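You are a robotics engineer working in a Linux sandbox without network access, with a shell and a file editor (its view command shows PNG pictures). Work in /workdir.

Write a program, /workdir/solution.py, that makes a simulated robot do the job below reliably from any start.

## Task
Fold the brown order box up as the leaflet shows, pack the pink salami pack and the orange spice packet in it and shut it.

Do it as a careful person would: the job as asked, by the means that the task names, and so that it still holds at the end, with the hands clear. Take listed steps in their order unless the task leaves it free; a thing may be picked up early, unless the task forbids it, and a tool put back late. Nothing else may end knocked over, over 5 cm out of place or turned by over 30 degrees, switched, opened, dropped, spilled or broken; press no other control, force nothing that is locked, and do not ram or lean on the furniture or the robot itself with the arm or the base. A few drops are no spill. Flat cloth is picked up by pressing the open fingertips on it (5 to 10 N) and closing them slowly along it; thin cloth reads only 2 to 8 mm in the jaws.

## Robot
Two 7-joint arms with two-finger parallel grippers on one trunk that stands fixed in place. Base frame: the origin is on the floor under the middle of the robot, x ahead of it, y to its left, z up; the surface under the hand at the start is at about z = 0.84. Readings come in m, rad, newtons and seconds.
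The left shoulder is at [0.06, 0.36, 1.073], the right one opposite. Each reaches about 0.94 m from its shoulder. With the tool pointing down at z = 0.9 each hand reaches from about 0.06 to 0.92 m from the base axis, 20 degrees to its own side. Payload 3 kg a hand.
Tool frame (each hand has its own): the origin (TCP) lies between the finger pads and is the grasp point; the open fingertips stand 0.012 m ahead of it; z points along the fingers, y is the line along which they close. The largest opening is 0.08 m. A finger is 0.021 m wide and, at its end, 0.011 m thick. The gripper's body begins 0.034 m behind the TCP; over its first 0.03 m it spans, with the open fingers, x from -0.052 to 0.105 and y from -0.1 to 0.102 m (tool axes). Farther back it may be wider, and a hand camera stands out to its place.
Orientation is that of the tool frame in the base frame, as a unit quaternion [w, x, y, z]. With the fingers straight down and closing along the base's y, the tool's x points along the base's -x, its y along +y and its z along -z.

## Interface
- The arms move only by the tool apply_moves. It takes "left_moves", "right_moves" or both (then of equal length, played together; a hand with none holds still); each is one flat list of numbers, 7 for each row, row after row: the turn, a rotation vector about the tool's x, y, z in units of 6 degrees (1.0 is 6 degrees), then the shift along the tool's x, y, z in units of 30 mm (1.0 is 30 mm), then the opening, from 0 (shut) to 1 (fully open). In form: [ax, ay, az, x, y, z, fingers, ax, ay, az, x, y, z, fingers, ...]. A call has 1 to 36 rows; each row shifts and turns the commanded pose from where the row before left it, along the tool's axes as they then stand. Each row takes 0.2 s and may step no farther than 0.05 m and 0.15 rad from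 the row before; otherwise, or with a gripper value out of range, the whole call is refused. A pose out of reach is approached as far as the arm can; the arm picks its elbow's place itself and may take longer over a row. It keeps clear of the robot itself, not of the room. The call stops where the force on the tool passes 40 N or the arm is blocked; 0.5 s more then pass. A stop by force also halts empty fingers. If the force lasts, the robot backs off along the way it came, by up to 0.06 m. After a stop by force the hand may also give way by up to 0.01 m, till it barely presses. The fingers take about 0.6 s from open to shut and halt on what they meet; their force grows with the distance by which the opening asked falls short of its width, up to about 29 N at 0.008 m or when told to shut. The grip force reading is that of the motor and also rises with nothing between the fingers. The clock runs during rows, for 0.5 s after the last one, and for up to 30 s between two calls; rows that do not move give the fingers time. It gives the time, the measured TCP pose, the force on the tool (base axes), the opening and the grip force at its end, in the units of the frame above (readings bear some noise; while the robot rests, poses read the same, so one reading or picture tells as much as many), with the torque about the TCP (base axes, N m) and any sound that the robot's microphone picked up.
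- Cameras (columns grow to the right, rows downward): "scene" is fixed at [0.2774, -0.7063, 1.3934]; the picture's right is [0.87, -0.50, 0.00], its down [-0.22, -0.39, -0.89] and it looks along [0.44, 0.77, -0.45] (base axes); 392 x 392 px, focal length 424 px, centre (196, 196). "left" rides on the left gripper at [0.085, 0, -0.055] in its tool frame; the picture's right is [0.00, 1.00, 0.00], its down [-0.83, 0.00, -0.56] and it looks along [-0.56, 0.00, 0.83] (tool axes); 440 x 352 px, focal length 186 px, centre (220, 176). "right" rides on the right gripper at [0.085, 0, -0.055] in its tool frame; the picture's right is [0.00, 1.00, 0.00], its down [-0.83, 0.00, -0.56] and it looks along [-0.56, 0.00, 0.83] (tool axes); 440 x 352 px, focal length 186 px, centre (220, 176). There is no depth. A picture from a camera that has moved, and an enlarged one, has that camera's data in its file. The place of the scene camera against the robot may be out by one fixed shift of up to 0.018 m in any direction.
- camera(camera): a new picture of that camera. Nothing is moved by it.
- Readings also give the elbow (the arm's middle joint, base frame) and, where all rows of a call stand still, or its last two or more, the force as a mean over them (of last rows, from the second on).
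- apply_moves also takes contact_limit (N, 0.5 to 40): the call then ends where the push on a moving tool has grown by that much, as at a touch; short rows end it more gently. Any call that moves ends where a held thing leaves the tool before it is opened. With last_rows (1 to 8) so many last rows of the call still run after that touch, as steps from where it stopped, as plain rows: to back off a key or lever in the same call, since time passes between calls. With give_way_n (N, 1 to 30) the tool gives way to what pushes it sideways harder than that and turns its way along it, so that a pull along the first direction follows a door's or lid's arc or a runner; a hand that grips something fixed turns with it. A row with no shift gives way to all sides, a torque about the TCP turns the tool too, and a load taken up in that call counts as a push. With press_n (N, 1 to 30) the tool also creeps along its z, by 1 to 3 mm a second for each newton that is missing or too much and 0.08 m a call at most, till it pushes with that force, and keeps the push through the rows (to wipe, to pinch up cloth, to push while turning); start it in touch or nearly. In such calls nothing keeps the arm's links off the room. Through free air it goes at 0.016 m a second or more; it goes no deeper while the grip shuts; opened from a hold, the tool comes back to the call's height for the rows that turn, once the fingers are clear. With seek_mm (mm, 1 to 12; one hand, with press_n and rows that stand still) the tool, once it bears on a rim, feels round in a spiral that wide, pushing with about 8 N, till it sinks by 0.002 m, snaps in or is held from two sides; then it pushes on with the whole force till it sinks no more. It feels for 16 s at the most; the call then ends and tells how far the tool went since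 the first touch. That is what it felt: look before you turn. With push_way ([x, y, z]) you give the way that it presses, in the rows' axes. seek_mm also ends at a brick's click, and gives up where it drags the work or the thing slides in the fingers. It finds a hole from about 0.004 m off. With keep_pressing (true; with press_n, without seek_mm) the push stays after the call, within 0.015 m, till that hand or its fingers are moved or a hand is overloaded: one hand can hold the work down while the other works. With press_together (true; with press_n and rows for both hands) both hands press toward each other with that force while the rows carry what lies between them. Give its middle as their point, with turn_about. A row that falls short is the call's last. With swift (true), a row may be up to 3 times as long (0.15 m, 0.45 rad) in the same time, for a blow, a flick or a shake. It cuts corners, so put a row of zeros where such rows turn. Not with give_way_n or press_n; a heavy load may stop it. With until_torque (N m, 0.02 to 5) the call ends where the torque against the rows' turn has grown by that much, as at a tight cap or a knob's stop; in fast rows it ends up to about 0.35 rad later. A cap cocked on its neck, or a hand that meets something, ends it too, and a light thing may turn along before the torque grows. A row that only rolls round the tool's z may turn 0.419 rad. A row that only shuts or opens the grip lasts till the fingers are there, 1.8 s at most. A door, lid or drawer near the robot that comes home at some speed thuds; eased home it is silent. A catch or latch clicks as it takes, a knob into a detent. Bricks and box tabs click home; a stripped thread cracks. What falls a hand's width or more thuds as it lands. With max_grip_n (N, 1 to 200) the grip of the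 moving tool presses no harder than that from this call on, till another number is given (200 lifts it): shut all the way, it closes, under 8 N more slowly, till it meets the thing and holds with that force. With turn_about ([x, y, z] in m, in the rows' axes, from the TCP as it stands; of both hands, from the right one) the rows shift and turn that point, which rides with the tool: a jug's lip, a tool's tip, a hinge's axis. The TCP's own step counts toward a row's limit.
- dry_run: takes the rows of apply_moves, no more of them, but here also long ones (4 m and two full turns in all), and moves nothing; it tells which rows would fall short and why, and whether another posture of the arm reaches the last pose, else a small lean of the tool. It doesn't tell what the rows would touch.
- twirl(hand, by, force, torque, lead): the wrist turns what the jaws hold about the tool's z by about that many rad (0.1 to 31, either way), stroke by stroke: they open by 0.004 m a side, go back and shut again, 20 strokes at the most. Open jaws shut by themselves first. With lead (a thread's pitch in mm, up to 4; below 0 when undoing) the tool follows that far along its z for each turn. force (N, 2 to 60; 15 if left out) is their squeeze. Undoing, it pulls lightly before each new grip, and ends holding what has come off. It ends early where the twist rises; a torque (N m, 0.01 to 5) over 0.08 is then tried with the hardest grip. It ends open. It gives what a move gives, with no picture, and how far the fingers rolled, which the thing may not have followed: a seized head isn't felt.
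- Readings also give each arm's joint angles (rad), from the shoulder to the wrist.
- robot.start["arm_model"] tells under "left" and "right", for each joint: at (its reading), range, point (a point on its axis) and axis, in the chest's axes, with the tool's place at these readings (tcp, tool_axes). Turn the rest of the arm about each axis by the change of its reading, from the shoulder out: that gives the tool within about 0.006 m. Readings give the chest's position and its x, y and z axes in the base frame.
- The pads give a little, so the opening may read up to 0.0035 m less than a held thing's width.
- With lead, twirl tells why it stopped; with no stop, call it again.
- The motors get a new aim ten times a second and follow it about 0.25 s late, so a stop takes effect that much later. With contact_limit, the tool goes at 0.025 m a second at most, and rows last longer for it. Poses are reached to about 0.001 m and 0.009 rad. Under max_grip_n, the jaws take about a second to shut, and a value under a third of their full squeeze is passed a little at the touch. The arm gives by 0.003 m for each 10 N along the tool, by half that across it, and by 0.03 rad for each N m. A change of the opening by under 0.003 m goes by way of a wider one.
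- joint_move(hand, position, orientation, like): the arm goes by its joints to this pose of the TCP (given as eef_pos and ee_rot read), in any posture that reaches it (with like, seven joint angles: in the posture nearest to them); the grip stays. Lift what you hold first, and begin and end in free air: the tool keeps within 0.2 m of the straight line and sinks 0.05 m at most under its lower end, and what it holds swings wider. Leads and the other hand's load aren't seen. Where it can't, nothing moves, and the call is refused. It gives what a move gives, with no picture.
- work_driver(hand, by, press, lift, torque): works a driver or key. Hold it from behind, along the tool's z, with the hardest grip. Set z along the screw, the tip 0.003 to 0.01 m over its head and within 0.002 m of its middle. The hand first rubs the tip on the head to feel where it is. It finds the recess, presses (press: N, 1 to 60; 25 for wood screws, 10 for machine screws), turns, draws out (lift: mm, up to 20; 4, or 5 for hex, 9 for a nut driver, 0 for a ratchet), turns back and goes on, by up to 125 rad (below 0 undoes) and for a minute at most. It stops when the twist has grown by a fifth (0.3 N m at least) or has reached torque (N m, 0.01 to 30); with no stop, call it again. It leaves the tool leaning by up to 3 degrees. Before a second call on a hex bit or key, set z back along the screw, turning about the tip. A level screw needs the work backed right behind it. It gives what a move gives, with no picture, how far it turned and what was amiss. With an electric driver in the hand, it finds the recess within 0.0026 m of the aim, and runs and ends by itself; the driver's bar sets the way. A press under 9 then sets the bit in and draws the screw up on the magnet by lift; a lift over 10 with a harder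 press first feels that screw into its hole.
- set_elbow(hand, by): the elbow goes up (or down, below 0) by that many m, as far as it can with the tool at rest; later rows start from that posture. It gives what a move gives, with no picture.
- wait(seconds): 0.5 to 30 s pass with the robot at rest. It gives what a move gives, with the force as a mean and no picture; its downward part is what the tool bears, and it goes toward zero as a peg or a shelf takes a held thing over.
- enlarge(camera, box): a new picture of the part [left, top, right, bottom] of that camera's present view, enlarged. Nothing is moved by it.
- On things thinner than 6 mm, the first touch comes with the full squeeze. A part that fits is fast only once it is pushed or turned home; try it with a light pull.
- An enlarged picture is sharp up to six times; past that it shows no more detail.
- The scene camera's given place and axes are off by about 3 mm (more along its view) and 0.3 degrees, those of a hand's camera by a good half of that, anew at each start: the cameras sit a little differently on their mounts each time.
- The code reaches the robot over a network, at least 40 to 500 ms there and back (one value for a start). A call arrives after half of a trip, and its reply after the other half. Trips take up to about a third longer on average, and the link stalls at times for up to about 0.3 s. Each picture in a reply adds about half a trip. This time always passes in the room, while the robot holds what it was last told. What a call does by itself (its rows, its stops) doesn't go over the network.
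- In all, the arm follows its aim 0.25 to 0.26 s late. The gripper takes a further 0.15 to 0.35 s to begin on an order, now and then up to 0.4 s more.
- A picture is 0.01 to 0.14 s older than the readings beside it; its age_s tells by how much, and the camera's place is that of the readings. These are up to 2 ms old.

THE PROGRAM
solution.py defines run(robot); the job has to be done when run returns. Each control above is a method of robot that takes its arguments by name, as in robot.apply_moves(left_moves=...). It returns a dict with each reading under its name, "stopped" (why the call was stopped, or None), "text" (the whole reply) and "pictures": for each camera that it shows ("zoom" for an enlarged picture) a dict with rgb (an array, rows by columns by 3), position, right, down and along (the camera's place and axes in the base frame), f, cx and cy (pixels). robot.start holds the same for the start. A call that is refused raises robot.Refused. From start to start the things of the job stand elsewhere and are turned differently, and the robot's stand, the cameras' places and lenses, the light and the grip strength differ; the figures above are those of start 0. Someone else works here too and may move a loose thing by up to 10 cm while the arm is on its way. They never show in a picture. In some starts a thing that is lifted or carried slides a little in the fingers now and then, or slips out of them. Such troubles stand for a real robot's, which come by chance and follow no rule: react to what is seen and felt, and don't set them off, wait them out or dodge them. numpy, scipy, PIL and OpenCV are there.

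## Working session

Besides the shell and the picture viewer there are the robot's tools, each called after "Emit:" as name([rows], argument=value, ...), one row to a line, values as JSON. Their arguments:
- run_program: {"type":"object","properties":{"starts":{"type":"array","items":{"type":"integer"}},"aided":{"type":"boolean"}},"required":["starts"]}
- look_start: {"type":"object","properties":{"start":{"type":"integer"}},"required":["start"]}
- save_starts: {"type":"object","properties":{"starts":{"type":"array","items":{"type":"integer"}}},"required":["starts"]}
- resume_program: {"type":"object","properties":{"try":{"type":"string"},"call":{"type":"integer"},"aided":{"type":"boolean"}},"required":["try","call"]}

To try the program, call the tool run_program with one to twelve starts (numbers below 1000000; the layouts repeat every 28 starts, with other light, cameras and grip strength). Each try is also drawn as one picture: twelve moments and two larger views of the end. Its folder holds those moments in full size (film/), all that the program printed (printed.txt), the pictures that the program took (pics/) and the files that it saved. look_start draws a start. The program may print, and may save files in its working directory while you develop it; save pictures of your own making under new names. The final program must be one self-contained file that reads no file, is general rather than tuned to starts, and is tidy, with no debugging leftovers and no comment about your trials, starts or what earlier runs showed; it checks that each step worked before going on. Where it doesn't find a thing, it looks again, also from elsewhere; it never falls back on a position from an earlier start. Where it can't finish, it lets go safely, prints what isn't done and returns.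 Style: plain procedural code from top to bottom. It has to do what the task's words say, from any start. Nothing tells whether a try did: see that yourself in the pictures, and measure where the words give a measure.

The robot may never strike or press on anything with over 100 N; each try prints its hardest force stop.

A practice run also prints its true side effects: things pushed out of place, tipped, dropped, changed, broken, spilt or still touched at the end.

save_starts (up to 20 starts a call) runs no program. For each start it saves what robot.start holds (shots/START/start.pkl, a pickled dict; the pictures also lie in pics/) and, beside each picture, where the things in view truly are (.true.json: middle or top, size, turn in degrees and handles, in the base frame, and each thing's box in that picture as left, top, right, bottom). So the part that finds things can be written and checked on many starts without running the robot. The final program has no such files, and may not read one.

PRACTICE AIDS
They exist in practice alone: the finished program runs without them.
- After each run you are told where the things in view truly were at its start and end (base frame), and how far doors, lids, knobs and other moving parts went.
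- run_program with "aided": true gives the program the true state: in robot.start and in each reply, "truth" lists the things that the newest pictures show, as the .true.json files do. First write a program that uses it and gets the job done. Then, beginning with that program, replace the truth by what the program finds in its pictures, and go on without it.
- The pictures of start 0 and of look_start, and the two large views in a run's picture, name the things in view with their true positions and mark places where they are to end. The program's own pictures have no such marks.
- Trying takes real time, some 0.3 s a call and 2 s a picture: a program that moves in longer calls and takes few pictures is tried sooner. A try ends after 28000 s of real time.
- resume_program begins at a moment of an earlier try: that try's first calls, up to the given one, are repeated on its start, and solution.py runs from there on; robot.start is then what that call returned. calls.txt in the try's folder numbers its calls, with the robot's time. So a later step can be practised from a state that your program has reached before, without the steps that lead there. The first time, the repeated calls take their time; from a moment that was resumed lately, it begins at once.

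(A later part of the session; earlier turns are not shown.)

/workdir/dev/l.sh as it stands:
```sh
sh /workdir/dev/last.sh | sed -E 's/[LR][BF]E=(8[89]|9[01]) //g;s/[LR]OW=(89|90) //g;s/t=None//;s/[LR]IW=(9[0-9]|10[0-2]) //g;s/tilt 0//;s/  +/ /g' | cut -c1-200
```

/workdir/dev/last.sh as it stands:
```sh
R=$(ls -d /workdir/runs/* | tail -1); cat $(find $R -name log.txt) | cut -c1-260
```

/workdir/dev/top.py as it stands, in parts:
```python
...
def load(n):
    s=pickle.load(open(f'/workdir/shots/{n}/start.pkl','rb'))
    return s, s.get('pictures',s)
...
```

```bash
cd /workdir; sh dev/l.sh; ls runs/054_start14/pics | tail -2
```

```text
start L tip[ -9.9 -5.8 128.5] F[ 0.7 0.4 -0.6] w79.5 R tip[ 92.8 -12.4 60.2] F[ 0.6 -0.9 17.7] w40.0 | BW=88 FW=91 LLW=97 LWT=81 L=67 RLW=98 RWT=80 TF=104 | box [ 0.4 -0.4 2. ] yaw -86.0 
 down 160 L tip[-9. -9.1 89.5] F[-0.6 1.3 1.2] w0.1 | BW=88 FW=91 LLW=97 LWT=81 L=72 RLW=98 RWT=80 TF=102 | box [-0.6 -0.4 2. ] yaw -86.0 
 down 166 L tip[ -9. -11.5 81.6] F[0.5 1.1 0.9] w0.1 | BW=88 FW=91 LLW=97 LWT=81 L=78 RLW=98 RWT=80 TF=99 | box [-0.6 -0.4 1. ] yaw -86.0 
 down 172 L tip[ -9. -14.6 74.2] F[-2.2 0.7 2. ] w0.1 | BW=88 FW=91 LLW=97 LWT=81 L=84 RLW=98 RWT=80 TF=95 | box [-0.6 -0.4 2. ] yaw -85.0 
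 down 177 L tip[ -8.5 -15.5 68.3] F[-1.2 0.7 0.6] w0.1 | BW=88 FW=91 LLW=97 LWT=81 L=88 RLW=98 RWT=80 TF=91 | box [-0.6 -0.4 1. ] yaw -85.0 
 down 180 L tip[ -8.6 -15.9 64.5] F[-0.8 1. 1.4] w0.1 | BW=88 FW=91 LLW=97 LWT=81 L=91 RLW=98 RWT=80 TF=88 | box [-0.6 -0.4 1. ] yaw -85.0 
 down 182 L tip[ -8.6 -15.8 62.3] F[ 0.7 -1.1 2. ] w0.1 | BW=88 FW=91 LLW=97 LWT=81 L=93 RLW=98 RWT=80 TF=86 | box [-0.6 -0.4 1. ] yaw -85.0 
 down 185 L tip[ -8.7 -15.9 60.6] F[ 0.1 -0.7 6.6] w0.1 | BW=89 FW=91 LLW=97 LWT=81 L=94 RLW=98 RWT=80 TF=85 | box [-0.6 -0.4 1. ] yaw -85.0 
 down 188 L tip[ -8.8 -15.2 60.6] F[-1.7 -2.6 12.8] w0.1 | BW=88 FW=91 LLW=97 LWT=81 L=95 RLW=98 RWT=80 TF=84 | box [-0.6 -0.4 1. ] yaw -85.0 
lifted L tip[ -9.2 -16.7 65.8] F[ 0.4 0.7 -0.7] w0.1 | BW=88 FW=91 LLW=97 LWT=81 L=94 RLW=98 RWT=80 TF=85 | box [-0.6 -0.4 2. ] yaw -85.0 
lifted L tip[ -8.2 -16.4 126.2] F[ 0.1 -0.1 0. ] w0.1 | BW=88 FW=91 LLW=97 LWT=81 L=94 RLW=98 RWT=80 TF=85 | box [-0.6 -0.4 2. ] yaw -86.0 
573_zoom.json
573_zoom.png
```

```bash
cd /workdir; ls runs/054_start14/pics/*.png | xargs -n1 basename | tr '\n' ' '; echo; cat runs/054_start14/printed.txt | head; ls -la --time-style=full-iso runs/054_start14 | head -20; python3 - <<'E'
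import json,glob,pickle,numpy as np
for s in range(28):
    st=pickle.load(open(f'shots/{s}/start.pkl','rb'))
    T={}
    for f in glob.glob(f'shots/{s}/pics/*.true.json'):
        j=json.load(open(f)); j=j['things'] if isinstance(j,dict) else j
        for t in j: T[t['name']]=t
    g=lambda n:(' '.join('%6.3f'%x for x in T[n]['centre'])+' %4d'%T[n]['yaw']) if n in T else '-'
    print(s,'box',g('brown order box'),'| tray',g('small steel tray'),'| leaf',g('order box leaflet'),'|',np.round(st['left_eef_pos'],2),np.round(st['right_eef_pos'],2), [k for k in T if not any(w in k for w in('order box','tray','salami','spice'))])
print(st.keys())
E
```

```text
547_scene.png 548_scene.png 552_scene.png 554_scene.png 556_scene.png 558_scene.png 560_scene.png 562_scene.png 564_scene.png 566_scene.png 568_scene.png 571_scene.png 572_scene.png 573_zoom.png 
total 1116
drwxr-xr-x  4 agent agent    4096 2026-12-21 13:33:31.778914726 +0000 .
drwxr-xr-x 54 agent agent    4096 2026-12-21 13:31:27.622910447 +0000 ..
-rw-r--r--  1 agent agent   10979 1970-01-01 00:00:00.000000000 +0000 calls.txt
drwxr-xr-x  2 agent agent    4096 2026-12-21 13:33:31.758914726 +0000 film
-rw-r--r--  1 agent agent 1081382 1970-01-01 00:00:00.000000000 +0000 film.png
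-rw-r--r--  1 agent agent    2048 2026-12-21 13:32:45.718913139 +0000 log.txt
drwxr-xr-x  2 agent agent    4096 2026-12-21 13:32:47.592385784 +0000 pics
-rw-r--r--  1 agent agent       0 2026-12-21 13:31:28.977241078 +0000 printed.txt
-rw-r--r--  1 agent agent   24368 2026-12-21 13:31:27.630582231 +0000 solution.py
0 box  0.689  0.246  0.841  -65 | tray  0.643 -0.075  0.846   94 | leaf  0.859 -0.193  0.973  -87 | [0.49 0.29 1.15] [ 0.64 -0.14  1.18] []
1 box  0.251  0.674  0.841  -41 | tray  0.619  0.264  0.846  -40 | leaf  0.737  0.503  0.973  -45 | [0.42 0.51 1.15] [0.52 0.09 1.13] []
2 box  0.622  0.245  0.841  -69 | tray  0.661 -0.165  0.846  -88 | leaf  0.865 -0.161  0.973  -90 | [0.47 0.31 1.07] [ 0.58 -0.22  1.09] []
3 box  0.714  0.318  0.841  -63 | tray  0.625 -0.087  0.846 -180 | leaf  0.877 -0.115  0.973  -90 | [0.52 0.35 1.1 ] [ 0.59 -0.16  1.11] []
4 box  0.624  0.105  0.841 -106 | tray - | leaf - | [0.65 0.17 1.13] [ 0.46 -0.24  1.14] []
5 box  0.699  0.232  0.841  -90 | tray  0.639 -0.231  0.846  -45 | leaf  0.877 -0.165  0.973  -90 | [0.61 0.29 1.15] [ 0.6  -0.14  1.18] []
6 box  0.697  0.297  0.841 -108 | tray  0.687 -0.124  0.846 -102 | leaf  0.909 -0.103  0.973  -88 | [0.57 0.33 1.17] [ 0.65 -0.14  1.08] []
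7 box  0.670  0.270  0.841  -74 | tray  0.717 -0.073  0.846  -98 | leaf  0.927 -0.115  0.973  -90 | [0.51 0.35 1.15] [ 0.64 -0.12  1.12] []
8 box  0.749  0.277  0.841   37 | tray  0.645 -0.077  0.846   46 | leaf  0.877 -0.065  0.973  -90 | [0.52 0.38 1.09] [ 0.66 -0.11  1.14] []
9 box  0.627  0.342  0.841  -55 | tray  0.648 -0.140  0.846 -113 | leaf - | [0.46 0.4  1.13] [ 0.53 -0.14  1.15] []
10 box  0.712  0.223  0.841  -69 | tray  0.674 -0.223  0.846  -13 | leaf - | [0.49 0.24 1.15] [ 0.49 -0.18  1.14] []
11 box  0.644  0.262  0.841  -44 | tray - | leaf - | [0.6  0.27 1.07] [ 0.55 -0.13  1.17] []
12 box  0.650  0.339  0.841  -83 | tray  0.650 -0.156  0.846   75 | leaf - | [0.4  0.32 1.15] [ 0.48 -0.05  1.18] []
13 box  0.748  0.149  0.841   36 | tray  0.629 -0.282  0.846   93 | leaf  0.875 -0.199  0.973  -90 | [0.59 0.23 1.18] [ 0.62 -0.24  1.16] []
14 box  0.607  0.181  0.841  -86 | tray  0.639 -0.165  0.846  -26 | leaf - | [0.48 0.29 1.16] [ 0.52 -0.14  1.08] []
15 box  0.689  0.268  0.841  -86 | tray  0.657 -0.197  0.846   80 | leaf  0.912 -0.104  0.973  -92 | [0.48 0.34 1.17] [ 0.6  -0.16  1.11] []
16 box  0.668  0.142  0.841  -76 | tray  0.695 -0.299  0.846 -155 | leaf - | [0.59 0.22 1.14] [ 0.57 -0.21  1.14] []
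17 box  0.657  0.246  0.841  -79 | tray  0.678 -0.142  0.846  -49 | leaf  0.927 -0.165  0.973  -90 | [0.51 0.37 1.13] [ 0.64 -0.2   1.08] []
18 box  0.638  0.327  0.841 -104 | tray  0.652 -0.164  0.846  158 | leaf  0.877 -0.115  0.973  -90 | [0.42 0.31 1.13] [ 0.65 -0.17  1.13] []
19 box  0.618  0.208  0.841  -53 | tray  0.640 -0.147  0.846   85 | leaf - | [0.6  0.29 1.14] [ 0.59 -0.18  1.14] []
20 box  0.639  0.192  0.841  -93 | tray  0.665 -0.228  0.846   77 | leaf  0.877 -0.215  0.973  -90 | [0.51 0.23 1.16] [ 0.63 -0.29  1.14] []
21 box  0.704  0.385  0.841  -65 | tray  0.634 -0.059  0.846   22 | leaf  0.860 -0.047  0.973  -90 | [0.46 0.35 1.09] [ 0.6  -0.03  1.18] []
22 box  0.664  0.378  0.841  -57 | tray  0.641 -0.020  0.846 -173 | leaf  0.863 -0.054  0.973  -93 | [0.47 0.41 1.14] [ 0.62 -0.02  1.08] []
23 box  0.713  0.236  0.841  -64 | tray  0.757 -0.254  0.846  179 | leaf - | [0.49 0.27 1.13] [ 0.51 -0.15  1.16] []
24 box  0.679  0.269  0.841  -87 | tray  0.639 -0.113  0.846   64 | leaf  0.877 -0.115  0.973  -90 | [0.48 0.26 1.17] [ 0.59 -0.12  1.16] []
25 box  0.739  0.231  0.841   35 | tray  0.636 -0.223  0.846  139 | leaf  0.877 -0.165  0.973  -90 | [0.59 0.28 1.17] [ 0.55 -0.18  1.1 ] []
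26 box  0.611  0.271  0.841  -88 | tray - | leaf - | [0.53 0.35 1.08] [ 0.42 -0.58  1.1 ] []
27 box  0.614  0.180  0.841  -77 | tray  0.657 -0.160  0.846 -104 | leaf - | [0.58 0.35 1.18] [ 0.51 -0.18  1.09] []
dict_keys(['stopped', 'text', 'clock', 'left_eef_pos', 'left_ee_rot', 'left_ft_force', 'left_wrist_torque', 'left_gripper_width', 'left_grasp_force', 'left_joint angles', 'left_elbow', 'right_eef_pos', 'right_ee_rot', 'right_ft_force', 'right_wrist_torque', 'right_gripper_width', 'right_grasp_force', 'right_joint angles', 'right_elbow', 'chest position', 'chest axes', 'pictures', 'arm_model'])
```

```bash
cd /workdir; cat dev/mont.py; cat dev/top.py; python3 - <<'E'
import pickle,cv2,numpy as np
rows=[]
for ss in ((0,1,7),(8,22,26)):
    for c in('left','right'):
        rows.append(np.hstack([pickle.load(open(f'shots/{s}/start.pkl','rb'))['pictures'][c]['rgb'] for s in ss]))
cv2.imwrite('tmp/m.png',np.vstack(rows)[:,:,::-1])
E
```

```text
import sys
from PIL import Image
# mont.py out cols scale rot files...
out,cols,sc,rot=sys.argv[1],int(sys.argv[2]),float(sys.argv[3]),int(sys.argv[4])
ims=[Image.open(f).convert('RGB').rotate(rot if ('scene' not in f) else 0) for f in sys.argv[5:]]
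w=int(max(i.width for i in ims)*sc);h=int(max(i.height for i in ims)*sc)
W=Image.new('RGB',(w*cols,h*((len(ims)+cols-1)//cols)))
for k,i in enumerate(ims): W.paste(i.resize((int(i.width*sc),int(i.height*sc)),Image.LANCZOS),(w*(k%cols),h*(k//cols)))
W.save(out)
import pickle,json,sys,numpy as np,cv2
def load(n):
    s=pickle.load(open(f'/workdir/shots/{n}/start.pkl','rb'))
    return s, s.get('pictures',s)
def truth(n):
    T={}
    for c in ('scene','right','left'):
        for t in json.load(open(f'/workdir/shots/{n}/pics/000_{c}.true.json'))['things']: T[t['name'].replace('brown order box ','')]=t
    return T
def proj(p,P):
    d=P-np.array(p['position']);z=d@np.array(p['along'])
    return np.stack([p['cx']+p['f']*(d@np.array(p['right']))/z,p['cy']+p['f']*(d@np.array(p['down']))/z],-1),z
if __name__=='__main__':
    ims=[]
    for n in map(int,sys.argv[1:]):
        s,pics=load(n);T=truth(n)
        xs=np.arange(1.15,0.35,-0.003);ys=np.arange(0.8,-0.45,-0.003)
        P=np.stack(np.broadcast_arrays(xs[:,None],ys[None],0.84),-1)
        out=np.zeros(P.shape[:2]+(3,),np.uint8);best=np.full(P.shape[:2],9.)
        for c in ('scene','left','right'):
            p=pics[c];uv,z=proj(p,P);h,w=p['rgb'].shape[:2]
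            ok=(z>0)&(uv[...,0]>0)&(uv[...,0]<w-1)&(uv[...,1]>0)&(uv[...,1]<(h-1 if c=='scene' else 0.66*h))
            d=np.linalg.norm(P-np.array(p['position']),axis=-1)+(3 if c=='scene' else 0)
            im=cv2.remap(np.ascontiguousarray(p['rgb']),uv[...,0].astype('f4'),uv[...,1].astype('f4'),1)
            m=ok&(d<best);out[m]=im[m];best[m]=d[m]
        for x in (0.5,0.85): cv2.line(out,(0,int((1.15-x)/.003)),(out.shape[1],int((1.15-x)/.003)),(0,255,0),1)
        cv2.line(out,(int(.8/.003),0),(int(.8/.003),300),(0,255,0),1)
        cv2.circle(out,(int((.8+.36)/.003),int((1.15-.06)/.003)),int(.8/.003),(255,0,0),1)
        cv2.putText(out,str(n),(5,20),0,0.7,(255,255,0),2);ims.append(out)
    while len(ims)%4: ims.append(ims[0]*0)
    cv2.imwrite('/workdir/tmp/a.png',np.vstack([np.hstack(ims[i:i+4]) for i in range(0,len(ims),4)])[...,::-1])
```

View /workdir/tmp/m.png

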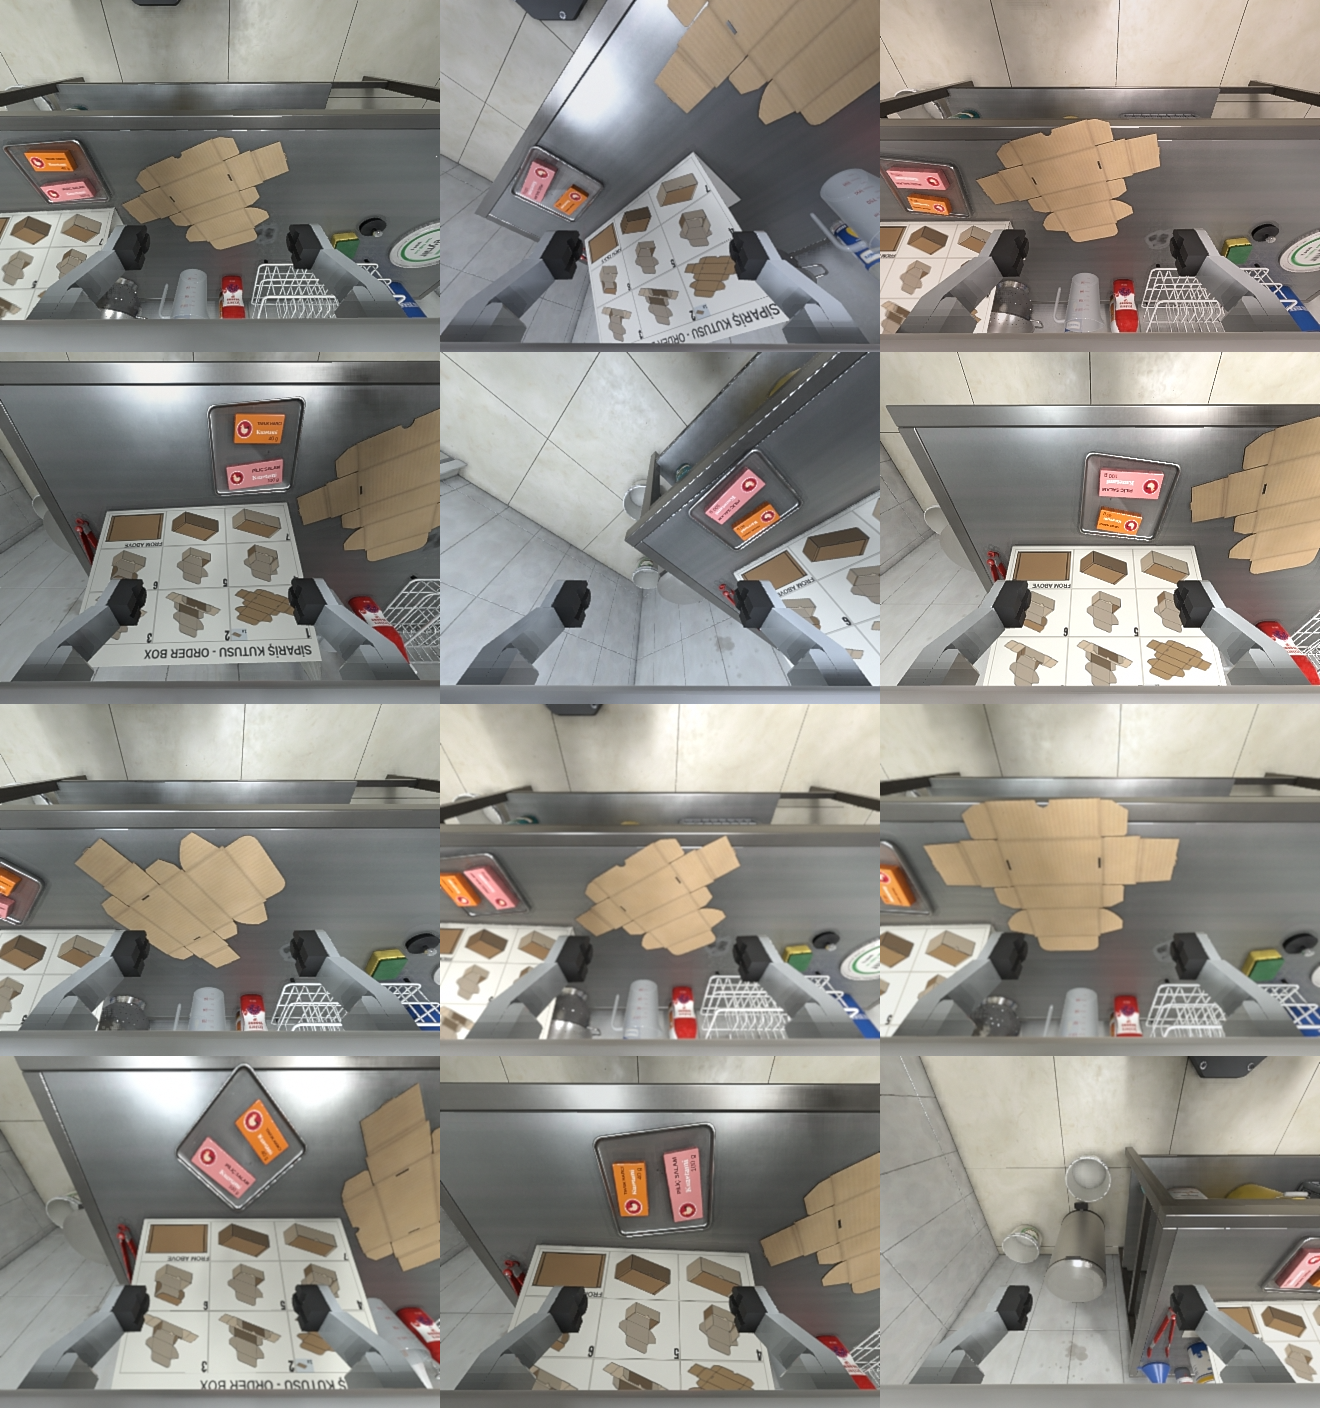

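```bash
cd /workdir; for r in 036 037 047 048; do echo == $r; cut -c1-230 runs/${r}_start14/log.txt | sed -E 's/\| box.*//;s/t=None//' | tail -9; done; cat runs/054_start14/pics/573_zoom.json; python3 -c "
from PIL import Image; print(Image.open('runs/054_start14/pics/573_zoom.png').size)"; cat dev/arm.py
```

```text
== 036
  | BW=56 FW=86 LBE=89 LFE=89 LIW=99 LOW=90 LWT=81 L=3 RBE=-1 TF=1 
press 20 t=189.8 L tip[-85.5  -4.1  17.3] F[-1.2 -1.8 16.3] w9.6 | BW=56 FW=86 LBE=89 LFE=89 LIW=93 LOW=90 LWT=88 L=3 RBE=-1 TF=1 
  | BW=56 FW=86 LBE=89 LFE=89 LIW=92 LOW=90 LWT=88 L=3 RBE=-1 TF=1 
press 30 t=191.9 L tip[-85.3  -3.9  16.6] F[-3.4 -4.9 28.8] w9.5 | BW=56 FW=86 LBE=89 LFE=89 LIW=88 LOW=90 LWT=92 L=3 RBE=-1 TF=1 
  | BW=56 FW=86 LBE=89 LFE=89 LIW=88 LOW=90 LWT=92 L=3 RBE=-1 TF=1 
{'name': 'brown order box left inner wall', 'centre': [0.55, 0.255, 0.873], 'handles': [[0.55, 0.255, 0.85]], 'moves': 'turns', 'axis': [1.0, 0.0, 0.0], 'pivot': [0.55, 0.255, 0.902], 'now': 88.4, 'shut_open': [90.0, 0.0]}
opened  L tip[-85.4  -3.7  17.7] F[-0.4 -0.1  1.3] w40.4 | BW=56 FW=86 LBE=89 LFE=89 LIW=88 LOW=90 LWT=92 L=3 RBE=-1 TF=1 
away  L tip[-160.4  -31.3  155.2] F[ 0.2 -0.1 -0.3] w40.4 | BW=56 FW=86 LBE=89 LFE=89 LIW=88 LOW=90 LWT=92 L=3 RBE=-1 
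holder open  R tip[ 54.4 -50.4  36.9] F[-0.  -0.1  0.1] w39.7 | BW=56 FW=82 LBE=89 LFE=89 LIW=88 LOW=89 LWT=91 L=3 RBE=-1 
== 037
   !! ['left hand out of reach, approached as far as the arm can: row 22 (row 22: the arm is stretched; short by 0.013 m and 0.035 rad)']
pinched  L tip[-52.1 158.9 203.4] F[-0.1 -0.1  0.1] w0.2 R tip[ 55.4 -50.2  36.8] F[-1.6  0.7 13. ] w2.9 | BW=56 FW=87 LFE=89 LIW=88 LOW=90 LWT=91 L=2 RBE=-1 TF=1 
  70  L tip[-45.2  98.1 180.3] F[-1.   1.5  3. ] w0.2 | BW=64 FW=87 LFE=89 LIW=88 LOW=90 LWT=91 L=6 RBE=-1 TF=1 
  85  L tip[-44.8  51.2 187.2] F[-0.7  1.9  3.5] w0.2 | BW=72 FW=87 LFE=89 LIW=88 LOW=90 LWT=91 L=13 RBE=-1 TF=4 
  95  L tip[-44.6  19.3 183.3] F[-0.1 -0.7 -1. ] w0.2 | BW=72 FW=87 LFE=89 LIW=88 LOW=90 LWT=91 L=1 RBE=-1 
  85  L tip[-44.7  50.7 185.7] F[0.7 0.4 0.4] w0.2 | BW=72 FW=87 LFE=89 LIW=88 LOW=90 LWT=91 L=1 RBE=-1 
open  L tip[-44.8  50.2 185.5] F[ 0.1  0.2 -0.2] w55.9 | BW=72 FW=87 LFE=89 LIW=88 LOW=90 LWT=91 L=1 RBE=-1 
released  | BW=72 FW=87 LFE=89 LIW=88 LOW=90 LWT=91 L=1 RBE=-1 
later  | BW=72 FW=87 LFE=89 LIW=88 LOW=90 LWT=91 L=1 RBE=-1 
== 047
  70  L tip[-40.9  92.3 175.7] F[ 0.9 -0.1 -0.4] w48.3 | BW=66 FW=88 LBE=-1 L=6 RBE=90 RFE=90 RIW=112 ROW=90 RWT=68 TF=1 
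  85  L tip[-41.   40.2 187.9] F[-0.3  1.4 -0.6] w48.4 | BW=76 FW=88 LBE=-1 L=13 RBE=90 RFE=90 RIW=112 ROW=90 RWT=68 TF=2 
  90  L tip[-41.   22.4 189.1] F[ 0.4  0.5 -0.3] w48.3 | BW=84 FW=88 LBE=-1 L=10 RBE=90 RFE=90 RIW=112 ROW=90 RWT=68 TF=3 
  93  L tip[-40.7  11.7 189. ] F[-0.1  1.1 -0.7] w48.3 | BW=88 FW=88 LBE=-1 L=9 RBE=90 RFE=90 RIW=112 ROW=90 RWT=68 TF=3 
eased  R tip[ 83.3 -15.5  27.3] F[-0.1 -0.1  3.1] w9.1 | BW=88 FW=88 LBE=-1 L=9 RBE=90 RFE=90 RIW=112 ROW=90 RWT=68 TF=3 
   !! ['heard: click']
press 12  R tip[ 83.  -15.2  24.8] F[ 2.2 -2.2 10. ] w9.5 | BW=89 FW=86 LBE=-1 L=7 RBE=89 RFE=89 RIW=100 ROW=90 RWT=80 TF=2 
press 20  R tip[ 82.4 -14.7  22. ] F[ 4.1 -2.7 17.7] w9.8 | BW=89 FW=86 LBE=-1 L=7 RBE=89 RFE=89 RIW=99 ROW=90 RWT=80 TF=2 
press 30  R tip[ 82.3 -14.5  21.1] F[ 5.9 -5.6 28.5] w9.8 | BW=89 FW=86 LBE=-1 L=7 RBE=89 RFE=89 RIW=98 ROW=90 RWT=81 TF=2 
== 048
  65  L tip[-44.8 127.7 177.2] F[-0.  -0.5  1.5] w48.1 | BW=80 FW=86 LBE=-1 L=-13 RBE=89 RFE=89 RIW=99 ROW=90 RWT=82 TF=-2 
  50  L tip[-44.7 155.5 160.1] F[-1.2 -1.5  2.4] w48.1 | BW=80 FW=86 LBE=-1 L=-28 RBE=89 RFE=89 RIW=99 ROW=90 RWT=82 TF=-3 
  30  L tip[-45.4 183.5 126.4] F[-0.4 -1.   1. ] w48.1 | BW=80 FW=86 LBE=-1 L=-48 RBE=89 RFE=89 RIW=99 ROW=90 RWT=82 TF=-3 
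  10  L tip[-44.8 198.8  85.3] F[-1.6 -0.9  0.9] w48.1 | BW=80 FW=86 LBE=-1 L=-70 RBE=89 RFE=89 RIW=99 ROW=90 RWT=82 TF=-3 
  -5  L tip[-44.9 200.   51.6] F[-0.7 -0.5  1.1] w48.0 | BW=80 FW=86 LBE=-1 L=-87 RBE=89 RFE=89 RIW=99 ROW=90 RWT=82 TF=-3 
  30  L tip[-44.6 184.  124.9] F[0.  0.3 0.9] w48.0 | BW=80 FW=86 LBE=-1 L=-50 RBE=89 RFE=89 RIW=99 ROW=90 RWT=82 TF=-2 
  70  L tip[-45.  119.  179.4] F[ 0.7 -0.6 -0.1] w48.0 | BW=80 FW=86 LBE=-1 L=-45 RBE=89 RFE=89 RIW=99 ROW=90 RWT=82 TF=-2 
off  L tip[-193.7   58.8  210.5] F[ 0.5 -0.   0.1] w48.0 R tip[ 84.5 -15.6  21.1] F[-0.6  0.7  9.8] w8.9 | BW=80 FW=86 LBE=-1 LFE=-8 L=-45 RBE=89 RFE=89 RIW=99 ROW=90 RWT=82 
R off  L tip[-193.4   59.3  210.1] F[-0.4  0.1 -0.2] w48.0 R tip[ 85.4 -17.8  96.3] F[ 0.1 -0.1 -0.5] w32.0 | BW=80 FW=85 LFE=-8 L=-45 RBE=89 RFE=89 RIW=98 ROW=90 RWT=81 TF=-2 
{"position": [0.1128, 0.7133, 1.1739], "right": [-0.7994, -0.6008, 0.0], "down": [-0.1571, 0.209, -0.9652], "along": [0.5799, -0.7716, -0.2614], "f": 1234.3, "cx": 282.6, "cy": 34.9, "age_s": 0.111}(392, 392)
import numpy as np,pickle
from scipy.spatial.transform import Rotation as Rot
s=pickle.load(open('/workdir/shots/14/start.pkl','rb'));AM=s['arm_model'];CH=np.array(s['chest position'])
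def fk(h,q):
    m=AM[h];R=np.eye(3);t=CH.copy();P=[];A=[]
    for i in range(7):
        p=np.array(m['point'][i]);a=np.array(m['axis'][i]);a=a/np.linalg.norm(a)
        P.append(R@p+t);A.append(R@a)
        r=Rot.from_rotvec(a*(q[i]-m['at'][i])).as_matrix()
        t=t+R@(p-r@p);R=R@r
    return R@np.array(m['tcp'])+t,R@np.array(m['tool_axes']).T,np.array(P),np.array(A)
def ik(h,p,R,q0,it=60):
    q=np.array(q0,float);lim=np.array(AM[h]['range'])
    for k in range(it):
        tp,tR,P,A=fk(h,q)
        e=np.r_[p-tp,0.3*Rot.from_matrix(R@tR.T).as_rotvec()]
        if np.linalg.norm(e)<2e-4: break
        J=np.r_[np.cross(A,tp-P).T,0.3*A.T]
        n=np.linalg.norm(e); e=e*min(1,0.05/n)
        q=np.clip(q+J.T@np.linalg.solve(J@J.T+1e-4*np.eye(6),e),lim[:,0],lim[:,1])
    tp,tR,P,A=fk(h,q)
    return q,np.linalg.norm(np.r_[p-tp,0.3*Rot.from_matrix(R@tR.T).as_rotvec()])
def spheres(h,q):
    tp,tR,P,A=fk(h,q);out=[]
    f=A[4]*np.sign(A[4]@(P[4]-P[3]));b=A[5]*(1 if h=='right' else -1);z=tR[:,2]
    def cap(a,c,r,name):
        for t in np.linspace(0,1,max(2,int(np.linalg.norm(c-a)/0.015))): out.append((*(a+(c-a)*t),r,name))
    cap(P[3]-.06*A[3],P[3]+.06*A[3],.06,4);cap(P[4]-.31*f,P[4]-.21*f,.06,5)
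    cap(P[4]-.2*f+.07*b,P[4]-.04*f+.08*b,.03,5.5);cap(P[4]+.07*b,P[4]+.071*b,.05,5.7)
    cap(P[4]-.01*b,P[4]+.05*b,.05,6);cap(tp-.26*z,tp-.14*z,.045,7)
    return np.array(out)
def gap(ql,qr):
    a=spheres('left',ql);b=spheres('right',qr)
    d=np.linalg.norm(a[:,None,:3]-b[None,:,:3],axis=2)-a[:,None,3]-b[None,:,3]
    i,j=np.unravel_index(d.argmin(),d.shape);return d[i,j]*1000,a[i,4],b[j,4]
```

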